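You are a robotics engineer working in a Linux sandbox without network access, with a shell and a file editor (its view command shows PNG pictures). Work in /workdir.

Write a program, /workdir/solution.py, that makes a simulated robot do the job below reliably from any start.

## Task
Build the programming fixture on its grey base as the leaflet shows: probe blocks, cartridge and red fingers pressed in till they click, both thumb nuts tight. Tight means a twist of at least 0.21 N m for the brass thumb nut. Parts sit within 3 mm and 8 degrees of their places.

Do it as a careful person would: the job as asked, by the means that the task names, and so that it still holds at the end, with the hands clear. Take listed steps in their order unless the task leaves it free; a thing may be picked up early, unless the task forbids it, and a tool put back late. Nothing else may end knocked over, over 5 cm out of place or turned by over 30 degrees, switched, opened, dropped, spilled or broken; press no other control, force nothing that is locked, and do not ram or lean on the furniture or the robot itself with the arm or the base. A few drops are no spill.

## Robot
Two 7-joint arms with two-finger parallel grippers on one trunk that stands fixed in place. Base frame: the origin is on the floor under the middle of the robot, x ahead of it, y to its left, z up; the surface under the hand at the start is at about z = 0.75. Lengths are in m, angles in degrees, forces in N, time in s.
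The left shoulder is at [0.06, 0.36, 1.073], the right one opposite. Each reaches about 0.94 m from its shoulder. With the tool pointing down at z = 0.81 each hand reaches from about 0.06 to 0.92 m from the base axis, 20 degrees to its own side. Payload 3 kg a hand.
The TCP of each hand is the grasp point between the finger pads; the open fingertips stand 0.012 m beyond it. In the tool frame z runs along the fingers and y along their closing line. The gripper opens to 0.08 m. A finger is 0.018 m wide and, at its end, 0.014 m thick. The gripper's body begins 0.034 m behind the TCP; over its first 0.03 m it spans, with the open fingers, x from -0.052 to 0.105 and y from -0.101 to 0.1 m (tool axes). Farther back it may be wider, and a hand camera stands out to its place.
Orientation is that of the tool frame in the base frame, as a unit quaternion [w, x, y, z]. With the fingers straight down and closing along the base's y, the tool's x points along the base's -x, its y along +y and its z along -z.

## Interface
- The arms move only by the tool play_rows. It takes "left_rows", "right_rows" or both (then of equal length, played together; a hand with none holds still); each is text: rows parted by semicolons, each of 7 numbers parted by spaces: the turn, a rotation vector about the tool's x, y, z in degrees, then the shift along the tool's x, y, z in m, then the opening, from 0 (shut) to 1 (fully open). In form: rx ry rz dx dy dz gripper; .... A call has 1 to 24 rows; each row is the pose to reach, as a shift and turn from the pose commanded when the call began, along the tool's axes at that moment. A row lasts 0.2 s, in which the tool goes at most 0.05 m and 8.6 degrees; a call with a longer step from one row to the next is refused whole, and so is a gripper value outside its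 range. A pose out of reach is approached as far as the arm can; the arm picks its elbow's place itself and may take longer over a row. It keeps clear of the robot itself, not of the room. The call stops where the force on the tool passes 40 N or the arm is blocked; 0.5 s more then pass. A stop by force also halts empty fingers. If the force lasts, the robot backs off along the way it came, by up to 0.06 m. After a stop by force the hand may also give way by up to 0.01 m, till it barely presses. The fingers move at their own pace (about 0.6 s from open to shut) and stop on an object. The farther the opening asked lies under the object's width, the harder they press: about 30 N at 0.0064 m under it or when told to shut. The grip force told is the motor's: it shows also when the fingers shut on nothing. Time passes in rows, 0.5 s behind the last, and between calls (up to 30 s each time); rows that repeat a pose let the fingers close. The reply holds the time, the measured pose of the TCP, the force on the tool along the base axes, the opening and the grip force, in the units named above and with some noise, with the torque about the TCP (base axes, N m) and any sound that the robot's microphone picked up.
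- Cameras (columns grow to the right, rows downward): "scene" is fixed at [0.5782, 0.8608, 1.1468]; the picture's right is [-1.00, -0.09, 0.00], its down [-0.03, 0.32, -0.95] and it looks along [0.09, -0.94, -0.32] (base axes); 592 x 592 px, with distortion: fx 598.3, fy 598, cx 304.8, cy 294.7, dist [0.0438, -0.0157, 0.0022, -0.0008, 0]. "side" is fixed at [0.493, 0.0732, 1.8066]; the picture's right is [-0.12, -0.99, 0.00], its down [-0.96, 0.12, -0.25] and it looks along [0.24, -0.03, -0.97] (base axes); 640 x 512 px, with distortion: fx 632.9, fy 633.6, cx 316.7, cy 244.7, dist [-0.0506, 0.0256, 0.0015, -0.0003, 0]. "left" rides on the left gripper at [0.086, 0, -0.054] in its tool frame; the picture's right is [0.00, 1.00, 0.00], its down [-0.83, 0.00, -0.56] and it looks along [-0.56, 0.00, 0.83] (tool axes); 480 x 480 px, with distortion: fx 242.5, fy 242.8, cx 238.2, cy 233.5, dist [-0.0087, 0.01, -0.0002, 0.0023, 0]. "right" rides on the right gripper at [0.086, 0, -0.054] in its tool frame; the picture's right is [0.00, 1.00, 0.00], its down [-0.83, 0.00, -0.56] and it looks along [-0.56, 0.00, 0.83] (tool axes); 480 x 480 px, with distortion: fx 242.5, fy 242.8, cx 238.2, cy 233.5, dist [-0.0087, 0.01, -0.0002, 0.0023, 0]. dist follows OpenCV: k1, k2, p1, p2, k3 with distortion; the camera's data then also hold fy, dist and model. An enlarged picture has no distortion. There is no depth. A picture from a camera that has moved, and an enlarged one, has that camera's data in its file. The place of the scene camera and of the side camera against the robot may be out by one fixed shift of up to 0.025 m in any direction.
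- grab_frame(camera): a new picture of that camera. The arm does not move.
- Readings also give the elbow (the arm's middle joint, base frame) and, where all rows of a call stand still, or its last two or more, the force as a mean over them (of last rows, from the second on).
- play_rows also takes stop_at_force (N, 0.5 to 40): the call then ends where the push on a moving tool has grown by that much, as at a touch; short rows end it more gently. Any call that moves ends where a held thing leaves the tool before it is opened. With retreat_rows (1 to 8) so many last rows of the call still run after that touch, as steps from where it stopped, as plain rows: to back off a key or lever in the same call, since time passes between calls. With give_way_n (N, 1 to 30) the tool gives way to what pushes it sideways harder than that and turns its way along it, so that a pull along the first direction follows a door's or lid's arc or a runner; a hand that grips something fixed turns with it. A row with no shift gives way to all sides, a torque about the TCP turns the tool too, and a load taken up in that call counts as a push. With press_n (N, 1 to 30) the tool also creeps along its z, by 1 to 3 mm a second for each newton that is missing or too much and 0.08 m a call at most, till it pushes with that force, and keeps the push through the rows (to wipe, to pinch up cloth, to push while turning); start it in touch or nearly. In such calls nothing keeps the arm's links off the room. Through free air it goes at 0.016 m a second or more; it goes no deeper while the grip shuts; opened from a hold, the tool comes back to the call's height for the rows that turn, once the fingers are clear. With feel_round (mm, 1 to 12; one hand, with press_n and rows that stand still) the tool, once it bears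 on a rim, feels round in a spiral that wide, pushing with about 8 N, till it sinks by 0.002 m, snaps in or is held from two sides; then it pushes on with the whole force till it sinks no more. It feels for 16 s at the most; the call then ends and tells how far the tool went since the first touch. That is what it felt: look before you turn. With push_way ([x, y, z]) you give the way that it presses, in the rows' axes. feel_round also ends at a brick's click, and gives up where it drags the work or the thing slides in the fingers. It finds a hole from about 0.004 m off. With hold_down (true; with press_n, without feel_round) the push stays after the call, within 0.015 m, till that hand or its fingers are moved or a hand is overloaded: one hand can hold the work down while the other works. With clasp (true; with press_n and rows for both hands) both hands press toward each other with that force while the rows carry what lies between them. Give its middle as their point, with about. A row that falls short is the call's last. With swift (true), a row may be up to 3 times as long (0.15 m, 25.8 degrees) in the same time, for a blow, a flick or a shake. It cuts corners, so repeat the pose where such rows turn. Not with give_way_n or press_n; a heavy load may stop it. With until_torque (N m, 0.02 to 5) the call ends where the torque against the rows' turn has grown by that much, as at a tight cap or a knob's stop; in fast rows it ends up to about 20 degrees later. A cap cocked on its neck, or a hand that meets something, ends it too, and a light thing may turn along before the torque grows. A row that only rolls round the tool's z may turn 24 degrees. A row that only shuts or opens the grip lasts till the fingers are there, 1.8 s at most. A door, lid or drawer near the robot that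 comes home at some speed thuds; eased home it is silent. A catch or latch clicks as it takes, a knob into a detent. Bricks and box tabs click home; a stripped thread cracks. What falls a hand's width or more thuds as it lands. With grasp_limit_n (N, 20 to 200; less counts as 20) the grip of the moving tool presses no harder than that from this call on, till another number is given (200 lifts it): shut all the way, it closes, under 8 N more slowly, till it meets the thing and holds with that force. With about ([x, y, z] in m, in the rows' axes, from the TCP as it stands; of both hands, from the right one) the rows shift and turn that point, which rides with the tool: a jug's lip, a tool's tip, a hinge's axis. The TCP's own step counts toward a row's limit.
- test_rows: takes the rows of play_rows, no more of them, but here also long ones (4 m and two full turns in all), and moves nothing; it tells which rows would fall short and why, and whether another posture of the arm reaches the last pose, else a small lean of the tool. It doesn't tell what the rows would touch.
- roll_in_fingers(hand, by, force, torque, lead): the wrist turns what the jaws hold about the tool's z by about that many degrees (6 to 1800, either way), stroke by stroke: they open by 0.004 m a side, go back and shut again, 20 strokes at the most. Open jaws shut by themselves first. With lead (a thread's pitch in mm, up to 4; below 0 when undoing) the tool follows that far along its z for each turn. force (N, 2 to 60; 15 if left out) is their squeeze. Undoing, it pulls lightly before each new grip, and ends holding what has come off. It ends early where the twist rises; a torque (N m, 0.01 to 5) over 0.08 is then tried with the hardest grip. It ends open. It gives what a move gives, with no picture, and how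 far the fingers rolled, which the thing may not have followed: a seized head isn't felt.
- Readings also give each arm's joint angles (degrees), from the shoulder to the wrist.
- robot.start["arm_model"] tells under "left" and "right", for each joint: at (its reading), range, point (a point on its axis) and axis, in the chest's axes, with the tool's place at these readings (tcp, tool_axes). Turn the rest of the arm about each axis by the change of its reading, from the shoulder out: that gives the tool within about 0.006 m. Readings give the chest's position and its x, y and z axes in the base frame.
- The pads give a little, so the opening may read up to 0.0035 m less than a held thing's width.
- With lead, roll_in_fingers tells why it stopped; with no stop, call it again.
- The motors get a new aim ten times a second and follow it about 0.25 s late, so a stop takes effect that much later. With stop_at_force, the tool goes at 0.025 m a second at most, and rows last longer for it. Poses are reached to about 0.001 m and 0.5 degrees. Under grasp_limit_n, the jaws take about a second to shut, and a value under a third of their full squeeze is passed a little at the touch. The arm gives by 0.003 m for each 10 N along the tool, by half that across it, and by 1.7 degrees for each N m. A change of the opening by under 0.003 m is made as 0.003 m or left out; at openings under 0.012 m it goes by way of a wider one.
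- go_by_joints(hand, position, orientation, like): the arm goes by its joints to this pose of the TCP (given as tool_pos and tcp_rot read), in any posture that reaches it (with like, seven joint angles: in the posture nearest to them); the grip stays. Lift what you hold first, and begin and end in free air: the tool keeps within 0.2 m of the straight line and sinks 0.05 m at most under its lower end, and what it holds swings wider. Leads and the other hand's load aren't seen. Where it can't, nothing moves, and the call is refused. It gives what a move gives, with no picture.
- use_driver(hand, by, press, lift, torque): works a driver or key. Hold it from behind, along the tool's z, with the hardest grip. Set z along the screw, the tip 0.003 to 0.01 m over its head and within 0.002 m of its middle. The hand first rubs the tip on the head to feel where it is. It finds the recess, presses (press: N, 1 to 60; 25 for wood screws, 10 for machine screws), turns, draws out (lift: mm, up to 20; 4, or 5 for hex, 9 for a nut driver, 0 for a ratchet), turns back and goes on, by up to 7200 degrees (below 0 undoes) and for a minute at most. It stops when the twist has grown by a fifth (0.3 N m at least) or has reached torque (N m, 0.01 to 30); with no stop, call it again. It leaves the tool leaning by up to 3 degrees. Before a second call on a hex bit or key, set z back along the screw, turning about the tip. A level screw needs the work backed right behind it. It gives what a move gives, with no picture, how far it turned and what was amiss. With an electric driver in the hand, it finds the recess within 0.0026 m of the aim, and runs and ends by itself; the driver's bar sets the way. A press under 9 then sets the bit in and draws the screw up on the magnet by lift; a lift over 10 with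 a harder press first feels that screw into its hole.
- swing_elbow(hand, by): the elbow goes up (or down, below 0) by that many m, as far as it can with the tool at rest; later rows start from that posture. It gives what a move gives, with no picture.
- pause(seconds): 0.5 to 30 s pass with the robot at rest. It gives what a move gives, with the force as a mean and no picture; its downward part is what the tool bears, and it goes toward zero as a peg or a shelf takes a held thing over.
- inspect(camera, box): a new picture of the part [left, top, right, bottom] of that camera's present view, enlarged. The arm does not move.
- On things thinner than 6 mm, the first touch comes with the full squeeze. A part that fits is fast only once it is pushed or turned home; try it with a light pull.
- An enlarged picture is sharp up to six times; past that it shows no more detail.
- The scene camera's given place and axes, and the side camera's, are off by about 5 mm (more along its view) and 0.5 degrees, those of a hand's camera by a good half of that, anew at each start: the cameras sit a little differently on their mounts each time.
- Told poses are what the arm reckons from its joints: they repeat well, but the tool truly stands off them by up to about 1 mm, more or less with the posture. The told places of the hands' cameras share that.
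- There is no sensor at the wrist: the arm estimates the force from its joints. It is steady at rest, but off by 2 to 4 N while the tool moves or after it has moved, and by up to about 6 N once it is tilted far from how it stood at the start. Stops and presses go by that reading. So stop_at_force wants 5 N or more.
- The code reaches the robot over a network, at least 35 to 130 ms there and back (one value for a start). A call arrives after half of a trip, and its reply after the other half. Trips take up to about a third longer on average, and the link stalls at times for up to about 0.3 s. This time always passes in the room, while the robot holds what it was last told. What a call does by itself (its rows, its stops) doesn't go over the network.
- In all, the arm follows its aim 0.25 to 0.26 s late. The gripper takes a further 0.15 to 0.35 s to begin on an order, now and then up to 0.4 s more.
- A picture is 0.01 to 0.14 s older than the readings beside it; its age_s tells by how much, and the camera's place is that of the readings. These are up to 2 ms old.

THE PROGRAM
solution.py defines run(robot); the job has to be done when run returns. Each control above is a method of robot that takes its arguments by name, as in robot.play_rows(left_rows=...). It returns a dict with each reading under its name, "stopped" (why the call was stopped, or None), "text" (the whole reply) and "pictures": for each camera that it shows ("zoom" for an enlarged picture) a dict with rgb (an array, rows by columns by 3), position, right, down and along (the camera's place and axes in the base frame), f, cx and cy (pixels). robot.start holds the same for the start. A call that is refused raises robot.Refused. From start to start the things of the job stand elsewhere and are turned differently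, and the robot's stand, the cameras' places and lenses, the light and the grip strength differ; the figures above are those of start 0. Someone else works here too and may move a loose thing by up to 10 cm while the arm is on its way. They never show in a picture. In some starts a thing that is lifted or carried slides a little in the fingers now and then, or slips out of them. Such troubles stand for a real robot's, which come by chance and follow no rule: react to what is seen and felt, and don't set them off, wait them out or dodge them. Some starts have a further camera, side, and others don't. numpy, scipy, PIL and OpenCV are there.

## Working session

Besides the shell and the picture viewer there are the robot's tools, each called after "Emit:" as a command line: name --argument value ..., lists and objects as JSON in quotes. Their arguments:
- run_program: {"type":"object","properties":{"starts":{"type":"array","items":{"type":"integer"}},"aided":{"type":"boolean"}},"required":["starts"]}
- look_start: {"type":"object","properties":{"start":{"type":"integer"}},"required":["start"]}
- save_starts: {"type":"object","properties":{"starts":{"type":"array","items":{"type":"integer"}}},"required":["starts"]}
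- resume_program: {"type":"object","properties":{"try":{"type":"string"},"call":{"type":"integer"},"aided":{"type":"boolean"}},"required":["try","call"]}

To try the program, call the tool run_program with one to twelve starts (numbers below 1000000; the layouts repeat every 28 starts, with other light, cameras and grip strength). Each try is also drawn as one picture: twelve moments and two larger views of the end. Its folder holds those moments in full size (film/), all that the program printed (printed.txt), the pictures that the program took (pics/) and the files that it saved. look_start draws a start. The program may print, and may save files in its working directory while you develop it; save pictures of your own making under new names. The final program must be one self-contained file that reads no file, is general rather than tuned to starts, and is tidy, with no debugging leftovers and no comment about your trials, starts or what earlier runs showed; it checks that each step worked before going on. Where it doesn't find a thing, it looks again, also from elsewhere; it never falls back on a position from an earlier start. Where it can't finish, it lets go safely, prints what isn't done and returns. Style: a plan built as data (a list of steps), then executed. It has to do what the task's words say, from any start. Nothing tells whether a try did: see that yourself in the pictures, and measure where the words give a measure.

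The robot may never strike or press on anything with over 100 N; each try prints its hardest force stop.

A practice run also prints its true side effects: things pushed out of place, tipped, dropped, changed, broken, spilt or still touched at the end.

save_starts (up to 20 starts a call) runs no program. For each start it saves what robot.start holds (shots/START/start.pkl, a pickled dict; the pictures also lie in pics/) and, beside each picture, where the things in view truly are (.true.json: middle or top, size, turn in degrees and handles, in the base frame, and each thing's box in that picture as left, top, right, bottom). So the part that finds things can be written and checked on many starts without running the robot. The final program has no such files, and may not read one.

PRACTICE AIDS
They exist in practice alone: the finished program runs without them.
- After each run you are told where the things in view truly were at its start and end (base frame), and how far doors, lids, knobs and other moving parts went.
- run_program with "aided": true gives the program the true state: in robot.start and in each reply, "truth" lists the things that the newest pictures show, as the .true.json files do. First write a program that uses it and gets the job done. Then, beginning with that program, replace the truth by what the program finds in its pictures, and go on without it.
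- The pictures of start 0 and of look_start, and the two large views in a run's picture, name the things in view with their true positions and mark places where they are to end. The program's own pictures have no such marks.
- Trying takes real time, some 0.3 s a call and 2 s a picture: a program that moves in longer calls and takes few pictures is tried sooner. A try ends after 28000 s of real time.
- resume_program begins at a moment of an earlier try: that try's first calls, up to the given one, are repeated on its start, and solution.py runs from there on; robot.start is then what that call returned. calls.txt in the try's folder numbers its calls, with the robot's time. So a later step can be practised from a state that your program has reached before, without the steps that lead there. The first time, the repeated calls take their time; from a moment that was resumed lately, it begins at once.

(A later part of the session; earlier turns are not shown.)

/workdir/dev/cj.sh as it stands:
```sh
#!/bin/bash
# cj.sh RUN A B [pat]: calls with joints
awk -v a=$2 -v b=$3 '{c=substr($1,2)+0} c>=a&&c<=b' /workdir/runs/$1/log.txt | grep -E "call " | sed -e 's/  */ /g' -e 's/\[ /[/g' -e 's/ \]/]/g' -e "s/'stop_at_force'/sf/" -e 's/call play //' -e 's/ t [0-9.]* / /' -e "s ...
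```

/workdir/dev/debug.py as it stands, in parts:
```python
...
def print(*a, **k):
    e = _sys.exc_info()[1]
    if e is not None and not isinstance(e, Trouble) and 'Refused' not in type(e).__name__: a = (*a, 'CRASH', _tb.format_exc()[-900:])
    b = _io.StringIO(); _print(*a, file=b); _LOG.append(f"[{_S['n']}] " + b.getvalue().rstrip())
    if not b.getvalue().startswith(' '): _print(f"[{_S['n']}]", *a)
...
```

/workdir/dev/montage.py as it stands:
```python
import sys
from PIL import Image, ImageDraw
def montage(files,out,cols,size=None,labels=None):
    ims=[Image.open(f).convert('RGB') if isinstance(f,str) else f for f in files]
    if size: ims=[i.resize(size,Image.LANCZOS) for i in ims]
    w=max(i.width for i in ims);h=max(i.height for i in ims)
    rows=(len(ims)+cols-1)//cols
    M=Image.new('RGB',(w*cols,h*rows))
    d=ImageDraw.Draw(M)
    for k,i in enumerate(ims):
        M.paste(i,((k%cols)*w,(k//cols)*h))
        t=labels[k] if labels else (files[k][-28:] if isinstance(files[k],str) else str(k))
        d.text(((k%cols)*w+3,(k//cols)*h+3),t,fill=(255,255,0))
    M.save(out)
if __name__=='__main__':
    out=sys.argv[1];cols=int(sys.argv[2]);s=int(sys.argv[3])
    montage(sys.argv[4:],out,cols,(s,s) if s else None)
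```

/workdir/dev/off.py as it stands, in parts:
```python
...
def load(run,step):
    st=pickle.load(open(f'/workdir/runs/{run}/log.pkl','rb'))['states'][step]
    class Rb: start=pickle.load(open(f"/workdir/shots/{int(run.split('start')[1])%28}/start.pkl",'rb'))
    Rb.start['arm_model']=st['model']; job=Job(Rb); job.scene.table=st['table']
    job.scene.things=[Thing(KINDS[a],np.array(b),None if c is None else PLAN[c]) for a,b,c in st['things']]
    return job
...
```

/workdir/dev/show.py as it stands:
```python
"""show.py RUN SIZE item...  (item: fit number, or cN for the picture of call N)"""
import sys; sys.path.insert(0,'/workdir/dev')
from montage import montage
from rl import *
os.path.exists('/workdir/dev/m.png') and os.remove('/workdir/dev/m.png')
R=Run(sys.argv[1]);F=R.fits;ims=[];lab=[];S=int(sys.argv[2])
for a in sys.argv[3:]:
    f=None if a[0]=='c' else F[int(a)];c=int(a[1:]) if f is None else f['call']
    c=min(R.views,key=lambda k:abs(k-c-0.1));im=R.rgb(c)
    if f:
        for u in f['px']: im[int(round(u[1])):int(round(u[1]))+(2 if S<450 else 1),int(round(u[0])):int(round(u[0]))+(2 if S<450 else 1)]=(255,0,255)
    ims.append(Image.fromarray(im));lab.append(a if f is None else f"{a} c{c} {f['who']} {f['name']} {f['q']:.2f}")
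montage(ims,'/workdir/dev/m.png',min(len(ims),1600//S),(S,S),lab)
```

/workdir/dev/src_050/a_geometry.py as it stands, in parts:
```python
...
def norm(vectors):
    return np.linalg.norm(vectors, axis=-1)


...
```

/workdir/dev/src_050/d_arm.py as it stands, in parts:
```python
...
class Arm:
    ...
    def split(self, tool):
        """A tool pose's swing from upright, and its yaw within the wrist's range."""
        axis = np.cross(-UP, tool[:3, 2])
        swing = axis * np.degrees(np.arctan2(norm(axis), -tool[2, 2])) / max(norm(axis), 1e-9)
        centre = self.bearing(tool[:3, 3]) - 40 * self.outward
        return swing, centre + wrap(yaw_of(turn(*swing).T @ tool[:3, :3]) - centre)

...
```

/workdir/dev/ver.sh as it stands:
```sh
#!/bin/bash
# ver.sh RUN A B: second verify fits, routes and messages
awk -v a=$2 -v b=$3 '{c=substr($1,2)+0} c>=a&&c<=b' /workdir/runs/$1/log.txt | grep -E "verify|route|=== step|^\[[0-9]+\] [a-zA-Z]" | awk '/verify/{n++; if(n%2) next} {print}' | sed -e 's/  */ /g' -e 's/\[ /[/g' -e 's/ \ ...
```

```bash
cd /workdir && cat src/f_grips.py | sed -n 1,156p; sed -n 1,54p src/d_arm.py; sed -n 78,152p src/d_arm.py
```

```text
# ---------------------------------------------------------------- choosing grips

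SPARE = 7 * MM    # how much wider than a part the fingers open


@dataclass
class Transfer:
    """One arm's way to take a thing and set it down elsewhere."""
    cost: float
    arm: Arm
    grasp: np.ndarray    # the tool's pose in the thing's frame
    width: float
    goal: np.ndarray     # the thing's pose at the end


def clearance(tool, opening, cloud, table):
    """The least distance from the hand to the points, the table and the leaflet behind the work."""
    fingertips = min(apply(tool, solid.corners)[:, 2].min() for solid in fingers_at(opening))
    if fingertips < table - MM:
        return 0.0
    local = apply(inverse(tool), cloud)
    beside = local[(cloud[:, 2] > fingertips - 0.8 * MM) & (norm(local) < 0.07)]
    corners = apply(tool, HAND_CORNERS)
    above = local[cloud[:, 2] > corners[:, 2].min() - 0.012]
    behind = max(tool[0, 3] + 0.04, 0.85) - (corners[:, 0] - 0.6 * (corners[:, 2] - table)).max()
    gaps = [solid.distance(beside) + 2 * MM for solid in fingers_at(opening)]
    gaps += [solid.distance(above) for solid in HAND]
    return np.concatenate([*gaps, [behind, corners[:, 2].min() - table]]).min()


def reachable(arm, tool, cloud, table):
    return arm.slack(tool) > 2 * MM and clearance(tool, arm.opening + SPARE, cloud, table) > 1.5 * MM


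def pose_cost(arm, tool, width, cloud, table):
    """How awkward a tool pose is; infinite where it is out of reach or hits something."""
    slack = arm.slack(tool)
    if slack < 6 * MM:
        return np.inf
    gap = clearance(tool, width + SPARE, cloud, table)
    if gap < 1.6 * MM:
        return np.inf
    twist = arm.split(tool)[1] - arm.bearing(tool[:3, 3])
    sight = apply(tool, np.linspace(TOLD_MOUNT[:3, 3], (0.03, 0, -0.01), 12))
    blocked = norm(cloud[cloud[:, 2] > sight[-1, 2] - 0.012, None] - sight).min(initial=1) < 0.012
    cramped = (max(10 - gap / MM, 0) / 3) ** 2 + 40 * (gap < 3 * MM)
    return (max(25 - slack / MM, 0) / 9) ** 2 + cramped + (twist / 90) ** 2 + 2 * blocked


def grasp_pose(yaw, lean, offset, fingertips):
    """The tool's pose in an upright part's frame, with the pads' lower halves on its axis."""
    axes = tool_axes(yaw, lean)
    position = turn(z=yaw) @ (offset * MM, 0, 0) - 7 * MM * axes[:, 2]
    position[2] = MM * (fingertips - 12 * axes[2, 2] + 8 * abs(axes[2, 0]))
    return pose(position, axes)


def sides_of(kind):
    """The yaws in a part's frame from which it can be taken, grouped by its width between the fingers."""
    if kind.period:
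        return [([90 * index + yaw for yaw in (0, 180)], width * MM) for index, width in enumerate(kind.widths)]
    return [(range(0, 360, 10), kind.widths[0] * MM)]


def near(cloud, point, kind):
    return cloud[norm(cloud[:, :2] - point[:2]) < 0.14 + max(kind.offsets) * MM]


def best_transfer(arm, kind, start, goal, cloud, table, upright=False, height=0.0):
    """The least awkward transfer between two poses, let go at a height over the second."""
    clouds = [near(cloud, frame[:3, 3], kind) for frame in (start, goal)]
    best = Transfer(np.inf, arm, None, 0.0, goal)
    depths = (kind.fingertips, max(kind.fingertips + 3, 1))
    for lean in [0] if upright else sorted(range(-32, 33, 4), key=abs):
        for (yaws, width), offset, fingertips in itertools.product(sides_of(kind), kind.offsets, depths):
            cost = (lean / 16) ** 2 + (offset / 40) ** 2 + 12 * (fingertips > kind.fingertips)
            if cost > best.cost:
                continue
            grasps = [grasp_pose(yaw, lean, offset, fingertips) for yaw in yaws]
            taking = [pose_cost(arm, start @ grasp, width, clouds[0], table) for grasp in grasps]
            if cost + min(taking) > best.cost:
                continue
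            setting = [pose_cost(arm, raised(goal @ grasp, height), width, clouds[1], table) for grasp in grasps]
            cost += min(taking) + min(setting)
            if cost < best.cost:
                grasp = grasps[np.argmin(taking)]
                best = Transfer(cost, arm, grasp, width, goal @ grasps[np.argmin(setting)] @ inverse(grasp))
    return best


def tumbled_grasps(thing):
    """Ways to take a fallen thing: their cost, the grasp, the width, and how the thing is set down.

    A thing that is only carried to a better place may be taken askew, off centre or shallow.
    """
    kind, up, corners = thing.kind, thing.frame[2, :3], thing.kind.shape.corners
    centre = kind.shape.solids[0].corners.mean(axis=0)
    yaws = range(0, 360, 180 // len(kind.widths)) if kind.period else np.degrees(np.arctan2(up[1], up[0])) + (0, 180)
    makeshifts = list(itertools.product(range(-90, 91, 15), (0, -5, 5, -7.5, 7.5), (0, 0.25, 0.42, 0.52)))
    for quarters, yaw, lean in itertools.product((0, 1, -1, 2), yaws, range(-48, 49, 6)):
        square = tool_axes(yaw, lean + 90 * quarters)
        attitude = tool_axes(180 * (quarters < 0), lean) @ square.T
        for skew, offset, shallow in makeshifts if up @ attitude[2] > 0.85 else [(0, 0, 0)]:
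            axes = turn(*skew * up) @ square
            if up @ axes[:, 2] > -0.63 or abs(up @ axes[:, 1]) > 0.45:
                continue
            pad = centre + offset * MM * np.cross(up, axes[:, 1])
            for way, margin in ((up, 0.9 * MM + shallow * np.ptp(corners @ up)),
                                (attitude[2], (0.9 if quarters else 1.4 + kind.shank / 2) * MM)):
                lowest = pad @ way - 9 * MM * abs(way @ axes[:, ::2]).sum()
                pad = pad + way * max((corners @ way).min() + margin - lowest, 0)
            if (offset or shallow) and abs((centre + 1.5 * MM * up - pad) @ axes).max() > 9 * MM:
                continue
            cost = 30 * abs(quarters) + (lean / 30) ** 2 + abs(skew) / 8 + abs(offset) / 2 + 40 * shallow
            yield cost, pose(pad - 3 * MM * axes[:, 2], axes), np.ptp(corners @ axes[:, 1]), attitude


def best_righting(arms, thing, holes, ledges, spots, cloud, table):
    """The least awkward transfer that stands a fallen thing up, or else lays it ready for that.

    The hand turns a thing by a quarter from leaning back to leaning forward. Leaning forward
    dips its camera under the thing's foot, which is why that end of the turn is on a ledge.
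    """
    kind, yaws = thing.kind, range(0, 360, 20)

    def readiest(places, lean):
        return min(itertools.product(places, yaws), key=lambda option: pose_cost(
            arms[0], pose(option[0] + 0.016 * UP, tool_axes(option[1], lean)),
            max(kind.widths) * MM, near(cloud, option[0], kind), table))

    standing = list(itertools.product(holes if kind.shank else ledges + spots[:6], yaws))
    lying = [readiest(spots, -48)] + ([readiest(ledges, 42)] if tilt_of(thing.frame) > 135 else [])
    best = Transfer(np.inf, arms[0], None, 0.0, thing.frame)
    around, grasps = near(cloud, thing.middle, kind), sorted(tumbled_grasps(thing), key=lambda option: option[0])
    for (cost, grasp, width, attitude), arm in itertools.product(grasps, arms):
        if cost < best.cost:
            cost += pose_cost(arm, thing.frame @ grasp, width, around, table)
        upright = tilt_of(attitude) < 1
        for place, yaw in (standing if upright else lying) if cost < best.cost else []:
            goal = kind.resting(turn(z=yaw) @ attitude, place)
            tool = raised(goal @ grasp, kind.shank / 2 * MM * upright)
            total = cost + pose_cost(arm, tool, width, near(cloud, place, kind), table)
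            if total < best.cost:
                best = Transfer(total, arm, grasp, width, goal)
    return best


def fingertip_poses(bearing):
    """Poses of the open hand in which one of its fingertips stands on the origin."""
    for yaw, lean, roll in itertools.product(range(-50, 51, 25), range(8, 57, 8), range(0, 360, 20)):
        axes = tool_axes(bearing + yaw, lean) @ turn(z=roll)
        for pad in fingers_at(FULL_OPENING)[::2]:
            tip = pad.corners[pad.corners[:, 2] > 0] @ axes.T
            yield pose(-np.r_[tip.mean(axis=0)[:2], tip[:, 2].min()], axes)


# ---------------------------------------------------------------- an arm

FULL_OPENING = 0.08
TOLD_MOUNT = pose((0.0862, 0, -0.054), turn(y=-34.23) @ turn(z=90))
HAND = [
    Solid([(a * x, b * y, z) for x, y, z in ((19, 93, -34), (22, 101, -42), (30, 102, -100))
           for a in (-1, 1) for b in (-1, 1)]),
    box((-52, -26), (-18, 18), (-85, -43)),
    Solid([(x, y, z) for x, z in ((75, -60), (96, -45), (112, -68), (91, -83)) for y in (-15, 15)]),
    Solid([(x, y, z) for x, z in ((28, -86), (80, -64), (86, -76), (33, -98)) for y in (-8, 8)]),
    box((-48, 48), (-48, 48), (-210, -100)),
]
HAND_CORNERS = np.vstack([solid.corners for solid in HAND])


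@functools.cache
def fingers_at(opening):
    solids = []
    for side in (-1, 1):
        inner = side * opening / MM / 2
        solids.append(box((-9, 9), (inner, inner + side * 14), (-6, 12)))
        solids.append(Solid([(a * x, inner + side * y, z) for a in (-1, 1) for x, y, z in (
            (9, 8, -6), (9, 15, -6), (11, 27, -24), (11, 27, -34), (11, 12, -34))]))
    return solids


def camera_axes(picture):
    return Rotation.from_matrix(np.c_[picture["right"], picture["down"], picture["along"]]).as_matrix()


def displacement(hinges, angles):
    """How a chain's end moves when it turns about its hinges, each a point and an axis."""
    return functools.reduce(np.matmul, [turned_about(point, turn(*axis * angle))
                                        for (point, axis), angle in zip(hinges, angles)], np.eye(4))


class Arm:
    def __init__(self, robot, side):
        self.robot, self.side = robot, side
        self.outward = 1 if side == "left" else -1
        start = robot.start
        chest = pose(start["chest position"], np.transpose(start["chest axes"]))
        self.shoulder = apply(chest, (0.06, 0.36 * self.outward, 0))
        model = start["arm_model"][side]
        self.hinges = list(zip(apply(chest, model["point"]), np.array(model["axis"]) @ chest[:3, :3].T))
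        self.first_joints = np.array(model["at"])
        self.joint_errors = np.zeros(7)
        self.anchor = np.eye(4)         # makes this arm agree with the other on where the base is
        self.mount = TOLD_MOUNT
        self.load = self.held = None    # the thing in the fingers, and its pose in the tool frame
        self.clicked = False
        self.read(start)
        self.grip = min(self.opening / FULL_OPENING, 1.0)


    def split(self, tool):
        """A tool pose's swing from upright, and its yaw within the wrist's range."""
        axis = np.cross(-UP, tool[:3, 2])
        swing = axis * np.degrees(np.arctan2(norm(axis), -tool[2, 2])) / max(norm(axis), 1e-9)
        centre = self.bearing(tool[:3, 3]) - 40 * self.outward
        return swing, centre + wrap(yaw_of(turn(*swing).T @ tool[:3, :3]) - centre)

    def slack(self, tool):
        """How much farther the arm could stretch at a pose; below 0 where it cannot take it."""
        along = tool[:3, 2]
        span = tool[:3, 3] - 0.207 * along - self.shoulder
        across = span - (span @ along) * along
        twist = np.degrees(np.arctan2(-across @ tool[:3, 1], -across @ tool[:3, 0]))
        if abs(wrap(twist + 40 * self.outward)) > 145:
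            return -1.0
        return 0.7194 - np.hypot(norm(across) - 0.088, span @ along)

    def play(self, rows, **options):
        text = ";".join(" ".join(f"{value:.5f}" for value in (*rotvec(row[:3, :3]), *row[:3, 3], self.grip))
                        for row in rows)
        return self.read(self.robot.play_rows(**{f"{self.side}_rows": text}, **options))

    def glide(self, goal, stride=0.035, **options):
        """Goes straight to a pose. Returns why it stopped early, if it did."""
        origin = self.tool
        (swing0, yaw0), (swing1, yaw1) = self.split(origin), self.split(goal)
        start, end = np.r_[origin[:3, 3], swing0, yaw0], np.r_[goal[:3, 3], swing1, yaw1]
        count = int(max(norm(end[:3] - start[:3]) / stride, (abs(yaw1 - yaw0) + norm(swing1 - swing0)) / 8)) + 1
        path = [pose(way[:3], turn(*way[3:6]) @ tool_axes(way[6])) for way in np.linspace(start, end, count + 1)]
        for first in range(1, count + 1, 20):
            back = inverse(path[first - 1])
            stopped = self.play([back @ frame for frame in path[first:first + 20]], **options)["stopped"]
            if stopped:
                return stopped
        return None

    def move(self, goal, stride=0.035, **options):
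        stopped = self.glide(goal, stride, **options)
        if stopped or norm((goal - self.tool)[:3, 3]) > 0.012:
            raise Trouble(f"the {self.side} arm stopped: {stopped or 'out of reach'}")

    @property
    def wound_up(self):
        """Whether the shoulder has swung far round, as it may when the hand passes close to the trunk."""
        return abs(self.joints[0]) > 85

    def unwind(self, position):
        self.read(self.robot.go_by_joints(hand=self.side, position=position.tolist(), orientation=[0, 0, 1, 0],
                                          like=[10 * self.outward, 20, 0, 100, 0, 60, 0]))

    def settle(self, goal, points=((0, 0, 0),), tolerance=0.3 * MM):
        """Nudges the tool, against the joints' friction, till points that ride with it are in place."""
        for attempt in range(10):
            errors = apply(goal, points) - apply(self.tool, points)
            twist = rotvec(goal[:3, :3] @ self.tool[:3, :3].T)
            if norm(errors * [1, 1, 0.5]).max() < tolerance * (1 + attempt / 8) and norm(twist) < 0.6:
                return
            gain = 0.9 if norm(errors).max() > 1.5 * MM else 0.55
            if len(points) == 1 and norm(twist) < 0.45:
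                twist = np.zeros(3)
            swing = turned_about(apply(self.tool, points).mean(axis=0), turn(*gain * twist))
            if self.glide(pose(gain * errors.mean(axis=0)) @ swing @ self.tool, stop_at_force=12):
                return

    def set_opening(self, opening, **options):
        self.grip = min(opening / FULL_OPENING, 1.0)
        return self.play([np.eye(4)] * 3, **options)

    def view(self, picture):
        self.locate(self.told[:3, 3], camera_axes(picture) @ TOLD_MOUNT[:3, :3].T)
        return View(picture, self.tool @ self.mount, [(self.tool, fingers_at(self.opening) + HAND[:1], 0.4 * MM)])

    def look(self):
        return self.view(self.robot.grab_frame(camera=self.side)["pictures"][self.side])
```

```bash
cd /workdir && awk '{c=substr($1,2)+0} c>=864&&c<=1004' runs/050_start101/log.txt | grep -E "check_load" | sed -e 's/  */ /g' -e 's/ d \[[^]]*\] \[[^]]*\]//' | awk 'NR%8==1' | cut -c1-150; echo; W=150 dev/ver.sh 050_start101 1031 1540 | head -40; echo ---- 97; W=150 dev/ver.sh 050_start97 1170 1500 | head -40
```

```text
[866] fit#455 check_load locating pin 1 q=0.95 [ 601.73 -157.15 770.89] yaw 7.05 tilt 89.5 true-err [-0.27 0.85 0.89] tilt 90
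[902] fit#463 check_load locating pin 1 q=0.95 [ 808.4 -252.81 791.17] yaw 4.21 tilt 0.2 true-err [1.4 0.19 1.17] tilt 3
[943] fit#471 check_load locating pin 1 q=0.97 [ 808.54 -252.17 791.03] yaw 4.22 tilt 0.2 true-err [1.54 0.83 1.03] tilt 4
[976] fit#479 check_load locating pin 1 q=0.90 [ 808.66 -252.88 791.06] yaw 4.17 tilt 0.3 true-err [1.66 0.12 1.06] tilt 6

[1031] the right arm stopped: out of reach
[1073] fit#567 q44 [770 -77 757] tilt 9 true-err [-18 -76 -44] tilt 0
[1082] fit#573 q84 [748 17 790] tilt 9 true-err [-40 18 -11] tilt 0
[1122] fit#639 q45 [770 -77 756] tilt 9 true-err [-18 -76 -45] tilt 0
[1167] fit#711 q68 [783 -184 753] tilt 78 true-err [-0 0 -1] tilt 74
[1212] fit#789 q75 [747 17 790] tilt 10 true-err [-41 18 -11] tilt 0
[1220] fit#795 q40 [772 -76 760] tilt 91 true-err [-16 -75 -41] tilt 0
[1274] fit#887 q47 [770 -82 752] tilt 106 true-err [-18 -81 -49] tilt 0
[1317] fit#962 q47 [701 -24 757] tilt 96 true-err [-87 -23 -44] tilt 0
[1355] fit#1010 q43 [819 15 781] tilt 107 true-err [30 16 -20] tilt 0
[1363] fit#1016 q69 [820 17 781] tilt 98 true-err [31 18 -20] tilt 0
[1368] route [785 -185 753] right tilt 100 final False goal [590 -162 755] 90 cost 100 width 0 lean -6 yaw -1 -> -160 slack 233 at [-13 -0 17]
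[1382] the fingers missed the locating pin
[1421] fit#1086 q76 [779 -67 749] tilt 89 true-err [-9 -66 -52] tilt 0
[1466] fit#1149 q49 [780 -124 800] tilt 89 true-err [-3 60 45] tilt 75
[1474] fit#1155 q47 [670 -309 758] tilt 94 true-err [-113 -124 3] tilt 75
[1517] fit#1215 q32 [801 -144 773] tilt 110 true-err [17 40 18] tilt 75
[1526] fit#1221 q43 [770 -77 756] tilt 7 true-err [-18 -76 -45] tilt 0
[1531] route none [771 -76 747]
[1531] no hand can get at the locating pin
---- 97
[1170] DROP red finger [825 -291 825]
[1178] route [736 -224 756] right tilt 78 final False goal [582 -166 758] 90 cost 30 width 0 lean 0 yaw -9 -> 20 slack 208 at [-5 -0 31]
[1214] fit#405 q87 [600 -160 758] tilt 92 true-err [-0 -0 0] tilt 90
[1215] route [600 -160 758] right tilt 92 final False goal [825 -290 755] 0 cost 2 width 0 lean 48 yaw 20 -> 0 slack 131 at [-7 -2 32]
[1344] route [825 -290 773] right tilt 0 final True goal [769 7 807] 0 cost 0 width 0 lean 4 yaw 1 -> 20 slack 22 at [-0 -0 39]
[1349] the red finger is no longer where it was
[1361] route [701 -279 756] right tilt 77 final False goal [814 -329 755] 0 cost 3 width 0 lean 36 yaw 134 -> -0 slack 138 at [-5 -0 34]
[1392] route [814 -329 773] right tilt 0 final True goal [769 7 807] 0 cost 0 width 0 lean 4 yaw 2 -> 20 slack 22 at [-0 -0 39]
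[1396] the red finger is no longer where it was
[1403] fit#464 q76 [870 -350 769] tilt 179 true-err [-0 0 1] tilt 180
[1404] route [870 -350 769] right tilt 179 final False goal [600 -160 787] 180 cost 70 width 0 lean -18 yaw 143 -> 80 slack 185 at [0 0 21]
[1443] route [600 -159 768] right tilt 180 final False goal [696 19 788] 90 cost 35 width 0 lean 42 yaw 7 -> -0 slack 126 at [-7 1 21]
[1486] fit#499 q85 [723 20 775] tilt 89 true-err [7 3 -12] tilt 90
[1496] route [716 17 788] right tilt 90 final False goal [582 -166 758] 90 cost 39 width 0 lean 24 yaw -0 -> 20 slack 277 at [-7 0 22]
```

```bash
cd /workdir && echo ---- 94; W=130 dev/ver.sh 050_start94 492 900 | head -24; echo ---- 99; W=130 dev/ver.sh 050_start99 440 1720 | grep -v "fit#" | head -40; echo; dev/cj.sh 050_start99 1664 1680; echo --- 96; grep -n "40 N" runs/050_start96/log.txt | cut -c1-250
```

```text
---- 94
[492] DROP locating pin [759 14 885]
[532] fit#243 q00 [787 -46 784] tilt 95 true-err [-2 -45 -17] tilt 0
[573] fit#310 q75 [749 16 789] tilt 8 true-err [-17 -19 -15] tilt 90
[582] fit#316 q74 [749 79 789] tilt 7 true-err [-40 17 -12] tilt 0
[625] fit#390 q00 [748 17 787] tilt 10 true-err [-18 -18 -17] tilt 90
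[634] fit#396 q83 [749 15 789] tilt 8 true-err [-17 -20 -15] tilt 90
[653] fit#420 q95 [766 36 804] tilt 89 true-err [-0 0 -0] tilt 90
[654] route [766 36 804] left tilt 90 final False goal [560 -143 754] 90 cost 37 width 0 lean 24 yaw 53 -> -130 slack 81 at [-11 -
[765] fit#503 q52 [621 -175 757] tilt 16 true-err [49 -32 2] tilt 90
[832] fit#573 q77 [573 -143 752] tilt 89 true-err [1 -0 -2] tilt 90
[833] route [803 -281 781] right tilt 0 final True goal [750 80 791] 0 cost 1 width 0 lean 16 yaw 10 -> -0 slack 31 at [0 -1 24]
[887] === step 9 locating pin clock 863 real 1048
[887] route [573 -143 752] right tilt 89 final False goal [560 -143 754] 90 cost 30 width 0 lean -6 yaw 54 -> 20 slack 216 at [-9 
---- 99
[440] DROP locating pin [814 -33 875]
[478] route [850 -258 781] right tilt 0 final True goal [789 62 791] 0 cost 4 width 0 lean 20 yaw 10 -> 20 slack 25 at [0 -2 24]
[525] === step 7 locating pin clock 567 real 635
[525] route [884 -185 781] right tilt 0 final True goal [789 -2 791] 0 cost 3 width 0 lean 24 yaw 10 -> -40 slack 21 at [0 -2 24]
[575] === step 8 locating pin clock 619 real 692
[575] route [833 -294 781] right tilt 0 final True goal [749 80 791] 0 cost 1 width 0 lean 16 yaw -10 -> 0 slack 31 at [-0 -1 24]
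[620] === step 9 locating pin clock 665 real 744
[620] route none [814 -44 784]
[833] route none [793 -82 754]
[878] route none [793 -82 754]
[923] route none [794 -81 754]
[968] route none [794 -81 754]
[1013] route none [793 -81 754]
[1058] route none [793 -81 754]
[1077] route none [793 -81 754]
[1096] route none [793 -81 754]
[1141] route none [793 -81 754]
[1186] route none [794 -81 754]
[1231] route none [794 -82 754]
[1250] route none [794 -81 753]
[1295] route none [794 -81 753]
[1340] route none [794 -81 753]
[1505] route none [794 -81 754]
[1550] route none [794 -81 753]
[1569] route none [793 -82 754]
[1614] route none [794 -82 754]
[1659] route [793 -82 754] right tilt 89 final False goal [560 -183 754] 90 cost 102 width 0 lean 6 yaw 51 -> -175 slack 227 at [-
[1674] the fingers missed the locating pin
[1675] the right arm stopped: stopped in row 4 (right hand): the force on the tool passed its limit at 40 N (the readings are from
[1713] route none [883 -23 754]
[1713] no hand can get at the locating pin
[1716] a locating pin has left its hole
[1717] a locating pin has left its hole
[1718] === step 6 locating pin clock 1729 real 2283

[1665] r 7 {sf: 9} [788 -91 776] F [0, 2, 1] g0 j4 65 j7 -29.8
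[1668] r 2 {sf: 9} [788 -90 768] F [0, 2, 1] g0 j4 64 j7 -29.0
[1671] r 1 {sf: 12} [788 -90 768] F [0, 2, 1] g0 j4 64 j7 -29.0
[1672] r 1 {sf: 12} [788 -91 768] F [0, 3, 2] g0 j4 64 j7 -29.1
[1673] r 3 [788 -91 770] F [0, 1, 7] g27 j4 64 j7 -29.0
[1674] r 3 [788 -91 770] F [0, 2, 1] g0 j4 64 j7 -29.1
[1675] r 6 [788 -96 805] F [-2, -2, 1] g0 j4 67 j7 -29 STOP [, 'stopped in row 4 (right hand): the force on the tool passed its limit at 40 N (the readings are from after the']
[1676] r 4 [787 -96 871] F [0, 0, 0] g0 j4 69 j7 -29 []
[1677] r 5 [793 -82 901] F [0, 1, -0] g0 j4 55 j7 0 []
--- 96
1358:[1370]     call play r 1 {'stop_at_force': 12} t 1835.3 [ 836.9 -377.5  793.9] F [-1.1, 1.1, -2.0] o 0.0214 0.0 j4 79.1 j7 3.9 STOP ['stops so far: 1, the hardest at 40 N', 'stopped in row 1 (right hand): the force on the tool passed its limit a
1359:[1371]     call play r 3  t 1837.0 [ 837.  -377.6  794. ] F [-1.5, 1.9, 0.0] o 0.0146 38.0 j4 79.1 j7 3.9  ['stops so far: 1, the hardest at 40 N']
1361:[1373]     call play r 9 {'stop_at_force': 20} t 1839.6 [ 836.9 -378.   827.9] F [-0.3, 1.7, -0.1] o 0.0146 37.8 j4 80.8 j7 3.4  ['stops so far: 1, the hardest at 40 N']
1364:[1375]     call play r 4  t 1841.3 [ 837.  -377.3  898.7] F [-0.5, 2.6, 0.2] o 0.0146 38.6 j4 82.2 j7 2.4  ['stops so far: 1, the hardest at 40 N']
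1365:[1376]     call play r 13  t 1844.5 [768.6  69.2 920.1] F [-0.6, -0.2, 0.4] o 0.0146 38.4 j4 58.9 j7 -0.6  ['stops so far: 1, the hardest at 40 N']
1367:[1379]     call play r 3  t 1847.2 [768.4  70.5 884. ] F [-1.2, 1.8, 0.4] o 0.0146 38.0 j4 58.3 j7 -1.2  ['stops so far: 1, the hardest at 40 N']
1370:[1382]     call play r 1 {'stop_at_force': 12} t 1849.7 [769.5  69.8 874.8] F [-0.9, 0.0, 0.2] o 0.0146 37.6 j4 57.8 j7 -1.3  ['stops so far: 1, the hardest at 40 N']
1371:[1383]     call play r 1 {'stop_at_force': 12} t 1850.5 [769.2  69.7 873.7] F [-2.1, 0.1, 0.5] o 0.0146 38.5 j4 57.8 j7 -1.3  ['stops so far: 1, the hardest at 40 N']
1372:[1384]     call play r 20 {'stop_at_force': 7} t 1855.1 [769.2  69.9 850.1] F [0.3, -0.2, 2.0] o 0.0146 37.7 j4 57.1 j7 -1.4  ['stops so far: 1, the hardest at 40 N']
1373:[1385]     call play r 3 {'stop_at_force': 7} t 1856.4 [769.5  69.8 847.3] F [0.0, 0.7, 1.2] o 0.0146 38.2 j4 57.0 j7 -1.4  ['stops so far: 1, the hardest at 40 N']
1376:[1387]     call play r 10 {'press_n': 27, 'push_way': [0.51, 0.03, 0.86]} t 1859.2 [768.8  70.  846.1] F [5.4, 5.5, 26.3] o 0.0146 38.3 j4 59.2 j7 -0.8  ['heard: snap', 'stops so far: 1, the hardest at 40 N']
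1377:[1388]     call play r 10 {'press_n': 5, 'push_way': [0.53, 0.04, 0.85]} t 1861.9 [769.   70.1 846.2] F [-1.3, 1.2, 4.9] o 0.0146 38.5 j4 57.8 j7 -1.2  ['stops so far: 1, the hardest at 40 N']
1378:[1389]     call play r 3  t 1863.7 [769.   70.1 846.3] F [0.2, -0.9, 0.6] o 0.0214 0.0 j4 58.1 j7 -1.1  ['stops so far: 1, the hardest at 40 N']
1379:[1390]     call play r 5  t 1865.4 [768.8  68.9 886.8] F [-1.1, 2.4, -0.4] o 0.0214 0.0 j4 58.1 j7 -1.6  ['stops so far: 1, the hardest at 40 N']
1381:[1393]     call play r 9  t 1869.2 [770.4 -10.3 920.4] F [-0.3, 0.5, 0.4] o 0.08 0.1 j4 48.7 j7 -55.3  ['stops so far: 1, the hardest at 40 N']
1386:[1399]     call play r 16  t 1875.0 [ 662.4 -530.2 1006. ] F [-3.0, 2.8, 1.1] o 0.08 0.1 j4 105.9 j7 -13.2  ['stops so far: 1, the hardest at 40 N']
1387:[1400]     call play l 1  t 1875.9 [ 659.5  529.7 1002.9] F [3.4, -3.4, -2.0] o 0.0214 0.0 j4 107.0 j7 -21.4  ['stops so far: 1, the hardest at 40 N']
```

```bash
cd /workdir && cat dev/rl.py; cat > dev/moves.py <<'EOF'
import sys,glob,os,pickle,numpy as np
for r in sorted(glob.glob('/workdir/runs/0[1-9]*/log.pkl')):
    try: V=pickle.load(open(r,'rb'))['views']
    except Exception as e: continue
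    if len(V)<200: continue
    first={};out=[]
    for c in sorted(V):
        t=V[c].get('truth'); t=t['things'] if isinstance(t,dict) else t
        for x in t or []:
            if 'blue' in x['name'] or 'base' in x['name']:
                p=np.array(x['centre'])
                if x['name'] in first and np.linalg.norm(p-first[x['name']][0])>0.004: out.append((c,x['name'],((p-first[x['name']][0])*1e3).round().tolist(),round(x.get('yaw',x.get('turn',0))-first[x['name']][1])))
                if x['name'] not in first or np.linalg.norm(p-first[x['name']][0])>0.004: first[x['name']]=(p,x.get('yaw',x.get('turn',0)))
    print(r.split('/')[3][1:].replace('start',''),out or '',end='\n' if out else ' ')
EOF
python3 dev/moves.py; echo; cat runs/0{40,45,48,49}_*/printed.txt | sed -E 's/^\[[0-9]+\] *//' | grep -E "no longer|slipped" | sort | uniq -c
```

```text
"""Run loader: R=Run('010_start0'); R.picture(call), R.view(call)"""
import sys,pickle,glob,json,os; sys.path.insert(0,'/workdir/dev')
import numpy as np
from PIL import Image
class Run:
    def __init__(s,name):
        s.dir='/workdir/runs/'+name; s.log=pickle.load(open(s.dir+'/log.pkl','rb')); s.fits=s.log['fits']; s.views=s.log['views']
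        files=sorted([f for f in glob.glob(s.dir+'/pics/*.png') if not os.path.basename(f).startswith('000_')],key=lambda f:int(os.path.basename(f).split('_')[0]))
        calls=sorted(s.views)
        if len(files)<len(calls): print('pictures missing',len(files),len(calls)); s.files=dict(zip(calls,files))
        else: s.files=dict(zip(calls,files[len(files)-len(calls):]))
    def rgb(s,c): return np.array(Image.open(s.files[c]).convert('RGB'))
    def picture(s,c):
        p=json.load(open(s.files[c][:-4]+'.json')); p['rgb']=s.rgb(c)
        if 'f' not in p: p['f']=p['fx']
        return p
    def view(s,c):
        import core
        v=s.views[c]
        return core.View(s.picture(c),v['camera'],[(v['tool'],core.fingers_at(v['opening'])+core.HAND[:1],0.4e-3)])
    def full(s,c,name,near=None):
        """view with all other things as blockers"""
        import core
        v=s.view(c);K={k.name:k for k in core.KINDS};T=s.views[c]['things']
        own=[f for n,f in T if n==name];own=min(own,key=lambda f:np.linalg.norm(f[:3,3]-near[:3,3])) if near is not None and own else own[0] if own else near
        v.blockers+=[(f,K[n].shape.bulk,-0.7e-3) for n,f in T if f is not own and np.linalg.norm(f[:3,3]-own[:3,3])<0.16]
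        return v
12_0  12_2  17_1  17_2  17_3  17_4  17_5  17_7  17_8  17_9  19_10  19_12  19_13  19_14  19_15  19_16  19_17  19_18  19_19  37_12  40_28  40_29  40_30  40_31  40_32  40_33  40_34  40_35  40_36  40_37  43_38  43_39  43_40  43_41  43_42  43_43  43_44  43_45  43_46  43_47  44_48  44_49  44_50  44_51  44_52  44_53  44_54  44_55  44_56  44_57  45_58  45_59  45_60  45_61  45_62  45_63  45_64  45_65  45_66  45_67  45_68  45_69  46_68  47_68  48_70  48_71  48_72  48_73  48_74  48_75  48_76  48_77  48_78  48_79  48_80  48_81  50_100  50_101  50_102  50_103  50_94  50_95  50_96  50_97  50_98  50_99  
      4 the cartridge is no longer where it was
      1 the cartridge slipped out of the fingers
      5 the locating pin is no longer where it was
      6 the locating pin slipped out of the fingers
      2 the pressure bar slipped out of the fingers
      4 the probe block is no longer where it was
      2 the probe block slipped out of the fingers
      2 the red finger slipped out of the fingers
      4 the thumb nut is no longer where it was
      7 the thumb nut slipped out of the fingers
```

```bash
cd /workdir && awk '{c=substr($1,2)+0} c>=1215&&c<=1262 || c>=1370&&c<=1392' runs/050_start97/log.txt | sed -e 's/  */ /g' -e 's/ d \[[^]]*\] \[[^]]*\]//' -e 's/\[ /[/g' -e "s/{'stop_at_force': \([0-9]*\)}/sf\1/" -e 's/call play //' -e 's/ t [0-9.]* / /' -e 's/ j4.*//' | grep -v "call paus" | grep -v "sf12" | cut -c1-135
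```

```text
[1215] fit#406 <genexpr> red finger 2 q=0.86 [600.96 -160.31 758.39] yaw 20.84 tilt 91.8 true-err [-0.04 -0.31 0.39] tilt 90
[1215] fit#407 <genexpr> red finger 2 q=0.38 [593.97 -162.92 758.81] yaw -160.26 tilt 90.2 true-err [-7.03 -2.92 0.81] tilt 90
[1215] route [600.96 -160.31 758.39] right tilt 92 final False goal [825.89 -290.47 755.32] 0 cost 2.6 width 0.01599694258195492 lean 4
[1216] r 18 [614.5 -154.8 816. ] F [0.4, -0.7, -0.7] o 0.0226 0.1
[1219] fit#408 measure red finger 1 q=0.67 [601.21 -160.22 758.39] yaw 20.67 tilt 91.8 true-err [0.21 -0.22 0.39] tilt 90
[1220] r 7 sf9 [614.4 -155. 784.9] F [1.2, -1.6, 0.1] o 0.0226 0.1
[1222] fit#409 measure red finger 1 q=0.76 [600.94 -160.17 758.39] yaw 20.78 tilt 91.8 true-err [-0.06 -0.17 0.39] tilt 90
[1222] fit#410 measure red finger 2 q=0.92 [601.09 -160.23 757.07] yaw 20.24 tilt 91.8 true-err [0.09 -0.23 -0.93] tilt 90
[1223] r 4 sf9 [614.6 -155. 765.7] F [-0.4, -2.4, -1.6] o 0.0226 0.1
[1225] fit#411 measure red finger 1 q=0.96 [601.36 -160.22 757.07] yaw 20.32 tilt 91.8 true-err [0.36 -0.22 -0.93] tilt 90
[1225] fit#412 measure red finger 3 q=0.82 [601.26 -160.22 757.36] yaw 20.44 tilt 91.8 true-err [0.26 -0.22 -0.64] tilt 90
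[1227] r 3 [614.7 -154.8 765.2] F [-0.1, -2.3, -2.3] o 0.0146 37.0
[1228] fit#413 measure red finger 1 q=0.93 [601.05 -160.05 757.36] yaw 20.49 tilt 91.8 true-err [0.05 -0.05 -0.64] tilt 90
[1229] r 9 sf20 [614.6 -155. 798. ] F [-0.7, -2.2, -1.6] o 0.0146 36.9
[1230] fit#414 check_load red finger 1 q=0.81 [600.95 -160.26 790.17] yaw 20.51 tilt 91.8 true-err [-0.05 -0.26 -0.83] tilt 90
[1230] fit#415 check_load red finger 1 q=0.89 [601.18 -160.17 789.33] yaw 19.93 tilt 90.9 true-err [0.18 -0.17 -1.67] tilt 90
[1231] r 2 [615. -154.9 833.6] F [0.1, -1.6, -1.5] o 0.0146 36.7
[1232] r 14 [816.8 -291. 833.5] F [-1.9, -0.6, -0.1] o 0.0146 37.2
[1233] r 1 [817. -290.7 826.6] F [-2.1, 1.0, 0.5] o 0.0146 37.0
[1235] fit#416 check_load red finger 1 q=0.95 [825.42 -290.89 812.41] yaw -19.01 tilt 0.2 true-err [0.42 0.11 0.41] tilt 2
[1235] fit#417 check_load red finger 1 q=0.98 [826.11 -290.95 812.67] yaw -19.02 tilt 0.1 true-err [1.11 0.05 0.67] tilt 2
[1245] r 14 sf7 [816.5 -290. 812.9] F [-1.0, 2.8, 2.3] o 0.0146 37.2
[1246] fit#418 check_load red finger 1 q=1.00 [825.77 -290.23 798.9 ] yaw -19.04 tilt 0.3 true-err [1.77 -0.23 -0.1 ] tilt 2
[1246] fit#419 check_load red finger 1 q=1.00 [825.61 -290.22 798.86] yaw -19.04 tilt 0.2 true-err [1.61 -0.22 -0.14] tilt 2
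[1247] r 1 [816.3 -290. 814.7] F [-0.9, 2.0, 1.9] o 0.0146 36.8
[1249] r 14 sf7 [816.2 -290.1 813.1] F [-1.7, 2.1, 0.7] o 0.0146 36.6
[1250] fit#420 check_load red finger 1 q=1.00 [825.31 -290.32 799.06] yaw -19.04 tilt 0.2 true-err [1.31 -0.32 0.06] tilt 2
[1250] fit#421 check_load red finger 1 q=1.00 [825.3 -290.32 799.06] yaw -19.04 tilt 0.3 true-err [1.3 -0.32 0.06] tilt 2
[1251] r 1 [816.1 -290.2 814.9] F [-0.7, 2.1, 0.2] o 0.0146 37.3
[1257] r 14 sf7 [817.2 -290.6 812.8] F [-0.4, 1.8, 1.0] o 0.0146 37.1
[1258] fit#422 check_load red finger 1 q=1.00 [826.38 -290.81 798.81] yaw -19.03 tilt 0.3 true-err [1.38 0.19 -0.19] tilt 2
[1258] fit#423 check_load red finger 1 q=1.00 [826.39 -290.81 798.82] yaw -19.03 tilt 0.4 true-err [1.39 0.19 -0.18] tilt 2
[1259] r 1 [817.1 -290.4 814.7] F [-0.6, 1.8, 0.5] o 0.0146 36.7
[1370] r 5 sf9 [691.9 -269.1 766.9] F [-2.2, 1.0, -2.1] o 0.0226 0.1
[1372] fit#452 measure red finger 1 q=0.73 [701.66 -279.08 757.58] yaw 132.56 tilt 76.5 true-err [-0.34 -0.08 1.58] tilt 78
[1372] fit#453 measure red finger 3 q=0.79 [701.8 -279.09 757.66] yaw 132.69 tilt 76.5 true-err [-0.2 -0.09 1.66] tilt 78
[1376] r 3 [691.4 -269.5 766.6] F [-1.6, 1.6, -1.6] o 0.0146 37.1
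[1377] fit#454 measure red finger 1 q=0.87 [701.66 -279.68 757.66] yaw 133.31 tilt 76.5 true-err [0.66 -0.68 0.66] tilt 79
[1378] r 9 sf20 [691. -269. 799.7] F [-1.8, 0.8, -1.2] o 0.0146 36.8
[1379] fit#455 check_load red finger 1 q=0.74 [701.26 -279.18 790.76] yaw 133.32 tilt 76.6 true-err [0.26 -0.18 0.76] tilt 79
[1379] fit#456 check_load red finger 1 q=0.79 [701.24 -279.13 790.5 ] yaw 133.31 tilt 76.3 true-err [0.24 -0.13 0.5 ] tilt 79
[1379] fit#457 check_load red finger 1 q=0.79 [701.24 -279.13 790.5 ] yaw 133.31 tilt 76.3 true-err [0.24 -0.13 0.5 ] tilt 79
[1380] r 2 [691.4 -269.6 826.2] F [-1.2, 0.4, -1.3] o 0.0146 37.4
[1381] r 20 [803.7 -326.4 828.2] F [-2.2, 2.1, -0.1] o 0.0146 37.1
[1382] r 1 [809. -329.1 827.7] F [-1.6, 0.1, -0.4] o 0.0146 37.2
[1384] fit#458 check_load red finger 1 q=0.73 [814.72 -329.28 812.09] yaw -8.05 tilt 0.1 true-err [-0.28 -0.28 0.09] tilt 2
[1384] fit#459 check_load red finger 1 q=0.87 [816.19 -329.3 811.96] yaw -8.03 tilt 2.7 true-err [1.19 -0.3 -0.04] tilt 2
[1388] r 14 sf7 [809.3 -328.7 801.9] F [-1.9, 2.2, -0.2] o 0.0146 36.7
[1389] fit#460 check_load red finger 1 q=0.65 [814.99 -328.85 786.18] yaw -8.09 tilt 0.3 true-err [-1.01 0.15 0.18] tilt 2
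[1389] fit#461 check_load red finger 1 q=1.00 [816.9 -328.89 786.15] yaw -8.07 tilt 1.8 true-err [0.9 0.11 0.15] tilt 2
[1390] r 3 [809.3 -328.8 801.9] F [-2.0, 2.2, -0.1] o 0.0217 0.1
[1391] r 5 [808.9 -328.4 846.6] F [-2.5, 1.8, -1.9] o 0.0217 0.1
[1392] route [814.96 -329.37 773.8 ] right tilt 0 final True goal [769.9 7.02 807.3 ] 0 cost 0.2 width 0.016 lean 4 yaw 2 -> 20 slack 2
```

```bash
cd /workdir && cat > dev/moves.py <<'EOF'
import sys,glob,os,pickle,numpy as np
n=0
for r in sorted(glob.glob('/workdir/runs/0[1-9]*/log.pkl')):
    try: L=pickle.load(open(r,'rb')); V=L['views']; S=L['states']
    except Exception as e: continue
    if 15 not in S or 0 not in S: continue
    n+=1; out=[]
    for key,until in (('red',S[15]['call']),('black sleeve',S[10]['call']),('bar',S[12]['call'])):
        first=None
        for c in sorted(V):
            if c>until: break
            t=V[c].get('truth'); t=t['things'] if isinstance(t,dict) else t
            p=[x['centre'] for x in t or [] if key in x['name']]
            if len(p)==(1 if key=='bar' else 2):
                p=np.array(p)
                if first is not None and np.abs(p-first).max()>0.004: out.append((key,c,((p-first)*1e3).round()[:,:2].astype(int).tolist()))
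                if first is None or np.abs(p-first).max()>0.004: first=p
    if out: print(r.split('/')[3],out[:3])
print(n)
EOF
python3 dev/moves.py; python3 dev/show.py 050_start97 400 c1235 c1246 c1389 c1396; cp dev/m.png dev/m1.png; dev/cj.sh 050_start99 833 842;  dev/cj.sh 050_start101 478 490
```

```text
050_start101 [('red', 489, [[10, 3], [11, 4]]), ('red', 492, [[5, 1], [4, 1]])]
68
[834] r 20 [830 -63 901] F [1, 1, -0] g0 j4 64 j7 8.1
[835] r 7 [843 -57 902] F [1, 2, -0] g0 j4 63 j7 40.5
[836] r 4 [842 -56 844] F [1, 2, -1] g0 j4 61 j7 37.6
[838] r 10 {sf: 9} [843 -57 812] F [0, 1, -1] g0 j4 57 j7 36 STOP
[839] r 6 [842 -56 862] F [1, 2, -0] g0 j4 62 j7 38.7
[840] r 3 [843 -56 902] F [1, 1, -1] g0 j4 64 j7 40.9
[841] r 14 [794 -81 903] F [-0, 0, 0] g0 j4 54 j7 0.8
[842] r 1 [794 -81 900] F [-0, 0, 0] g0 j4 55 j7 1.0
[479] r 1 {sf: 12} [805 -254 796] F [0, 1, 2] g0 j4 93 j7 -4.8
[480] r 1 {sf: 12} [805 -254 796] F [1, 0, 0] g0 j4 93 j7 -3.4
[481] r 1 {sf: 12} [805 -253 796] F [-0, 1, 0] g0 j4 93 j7 -3.1
[482] r 3 [805 -253 796] F [-0, 1, 0] g37 j4 93 j7 -3.1
[484] r 4 [806 -253 809] F [0, 0, -0] g0 j4 94 j7 -3.1
[485] r 3 [806 -253 809] F [0, 0, -1] g25 j4 94 j7 -3.1
[486] r 1 [805 -253 819] F [0, 1, 2] g0 j4 94 j7 -3.3
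[487] r 4 [807 -253 899] F [0, 2, -0] g0 j4 70 j7 -0.8
```

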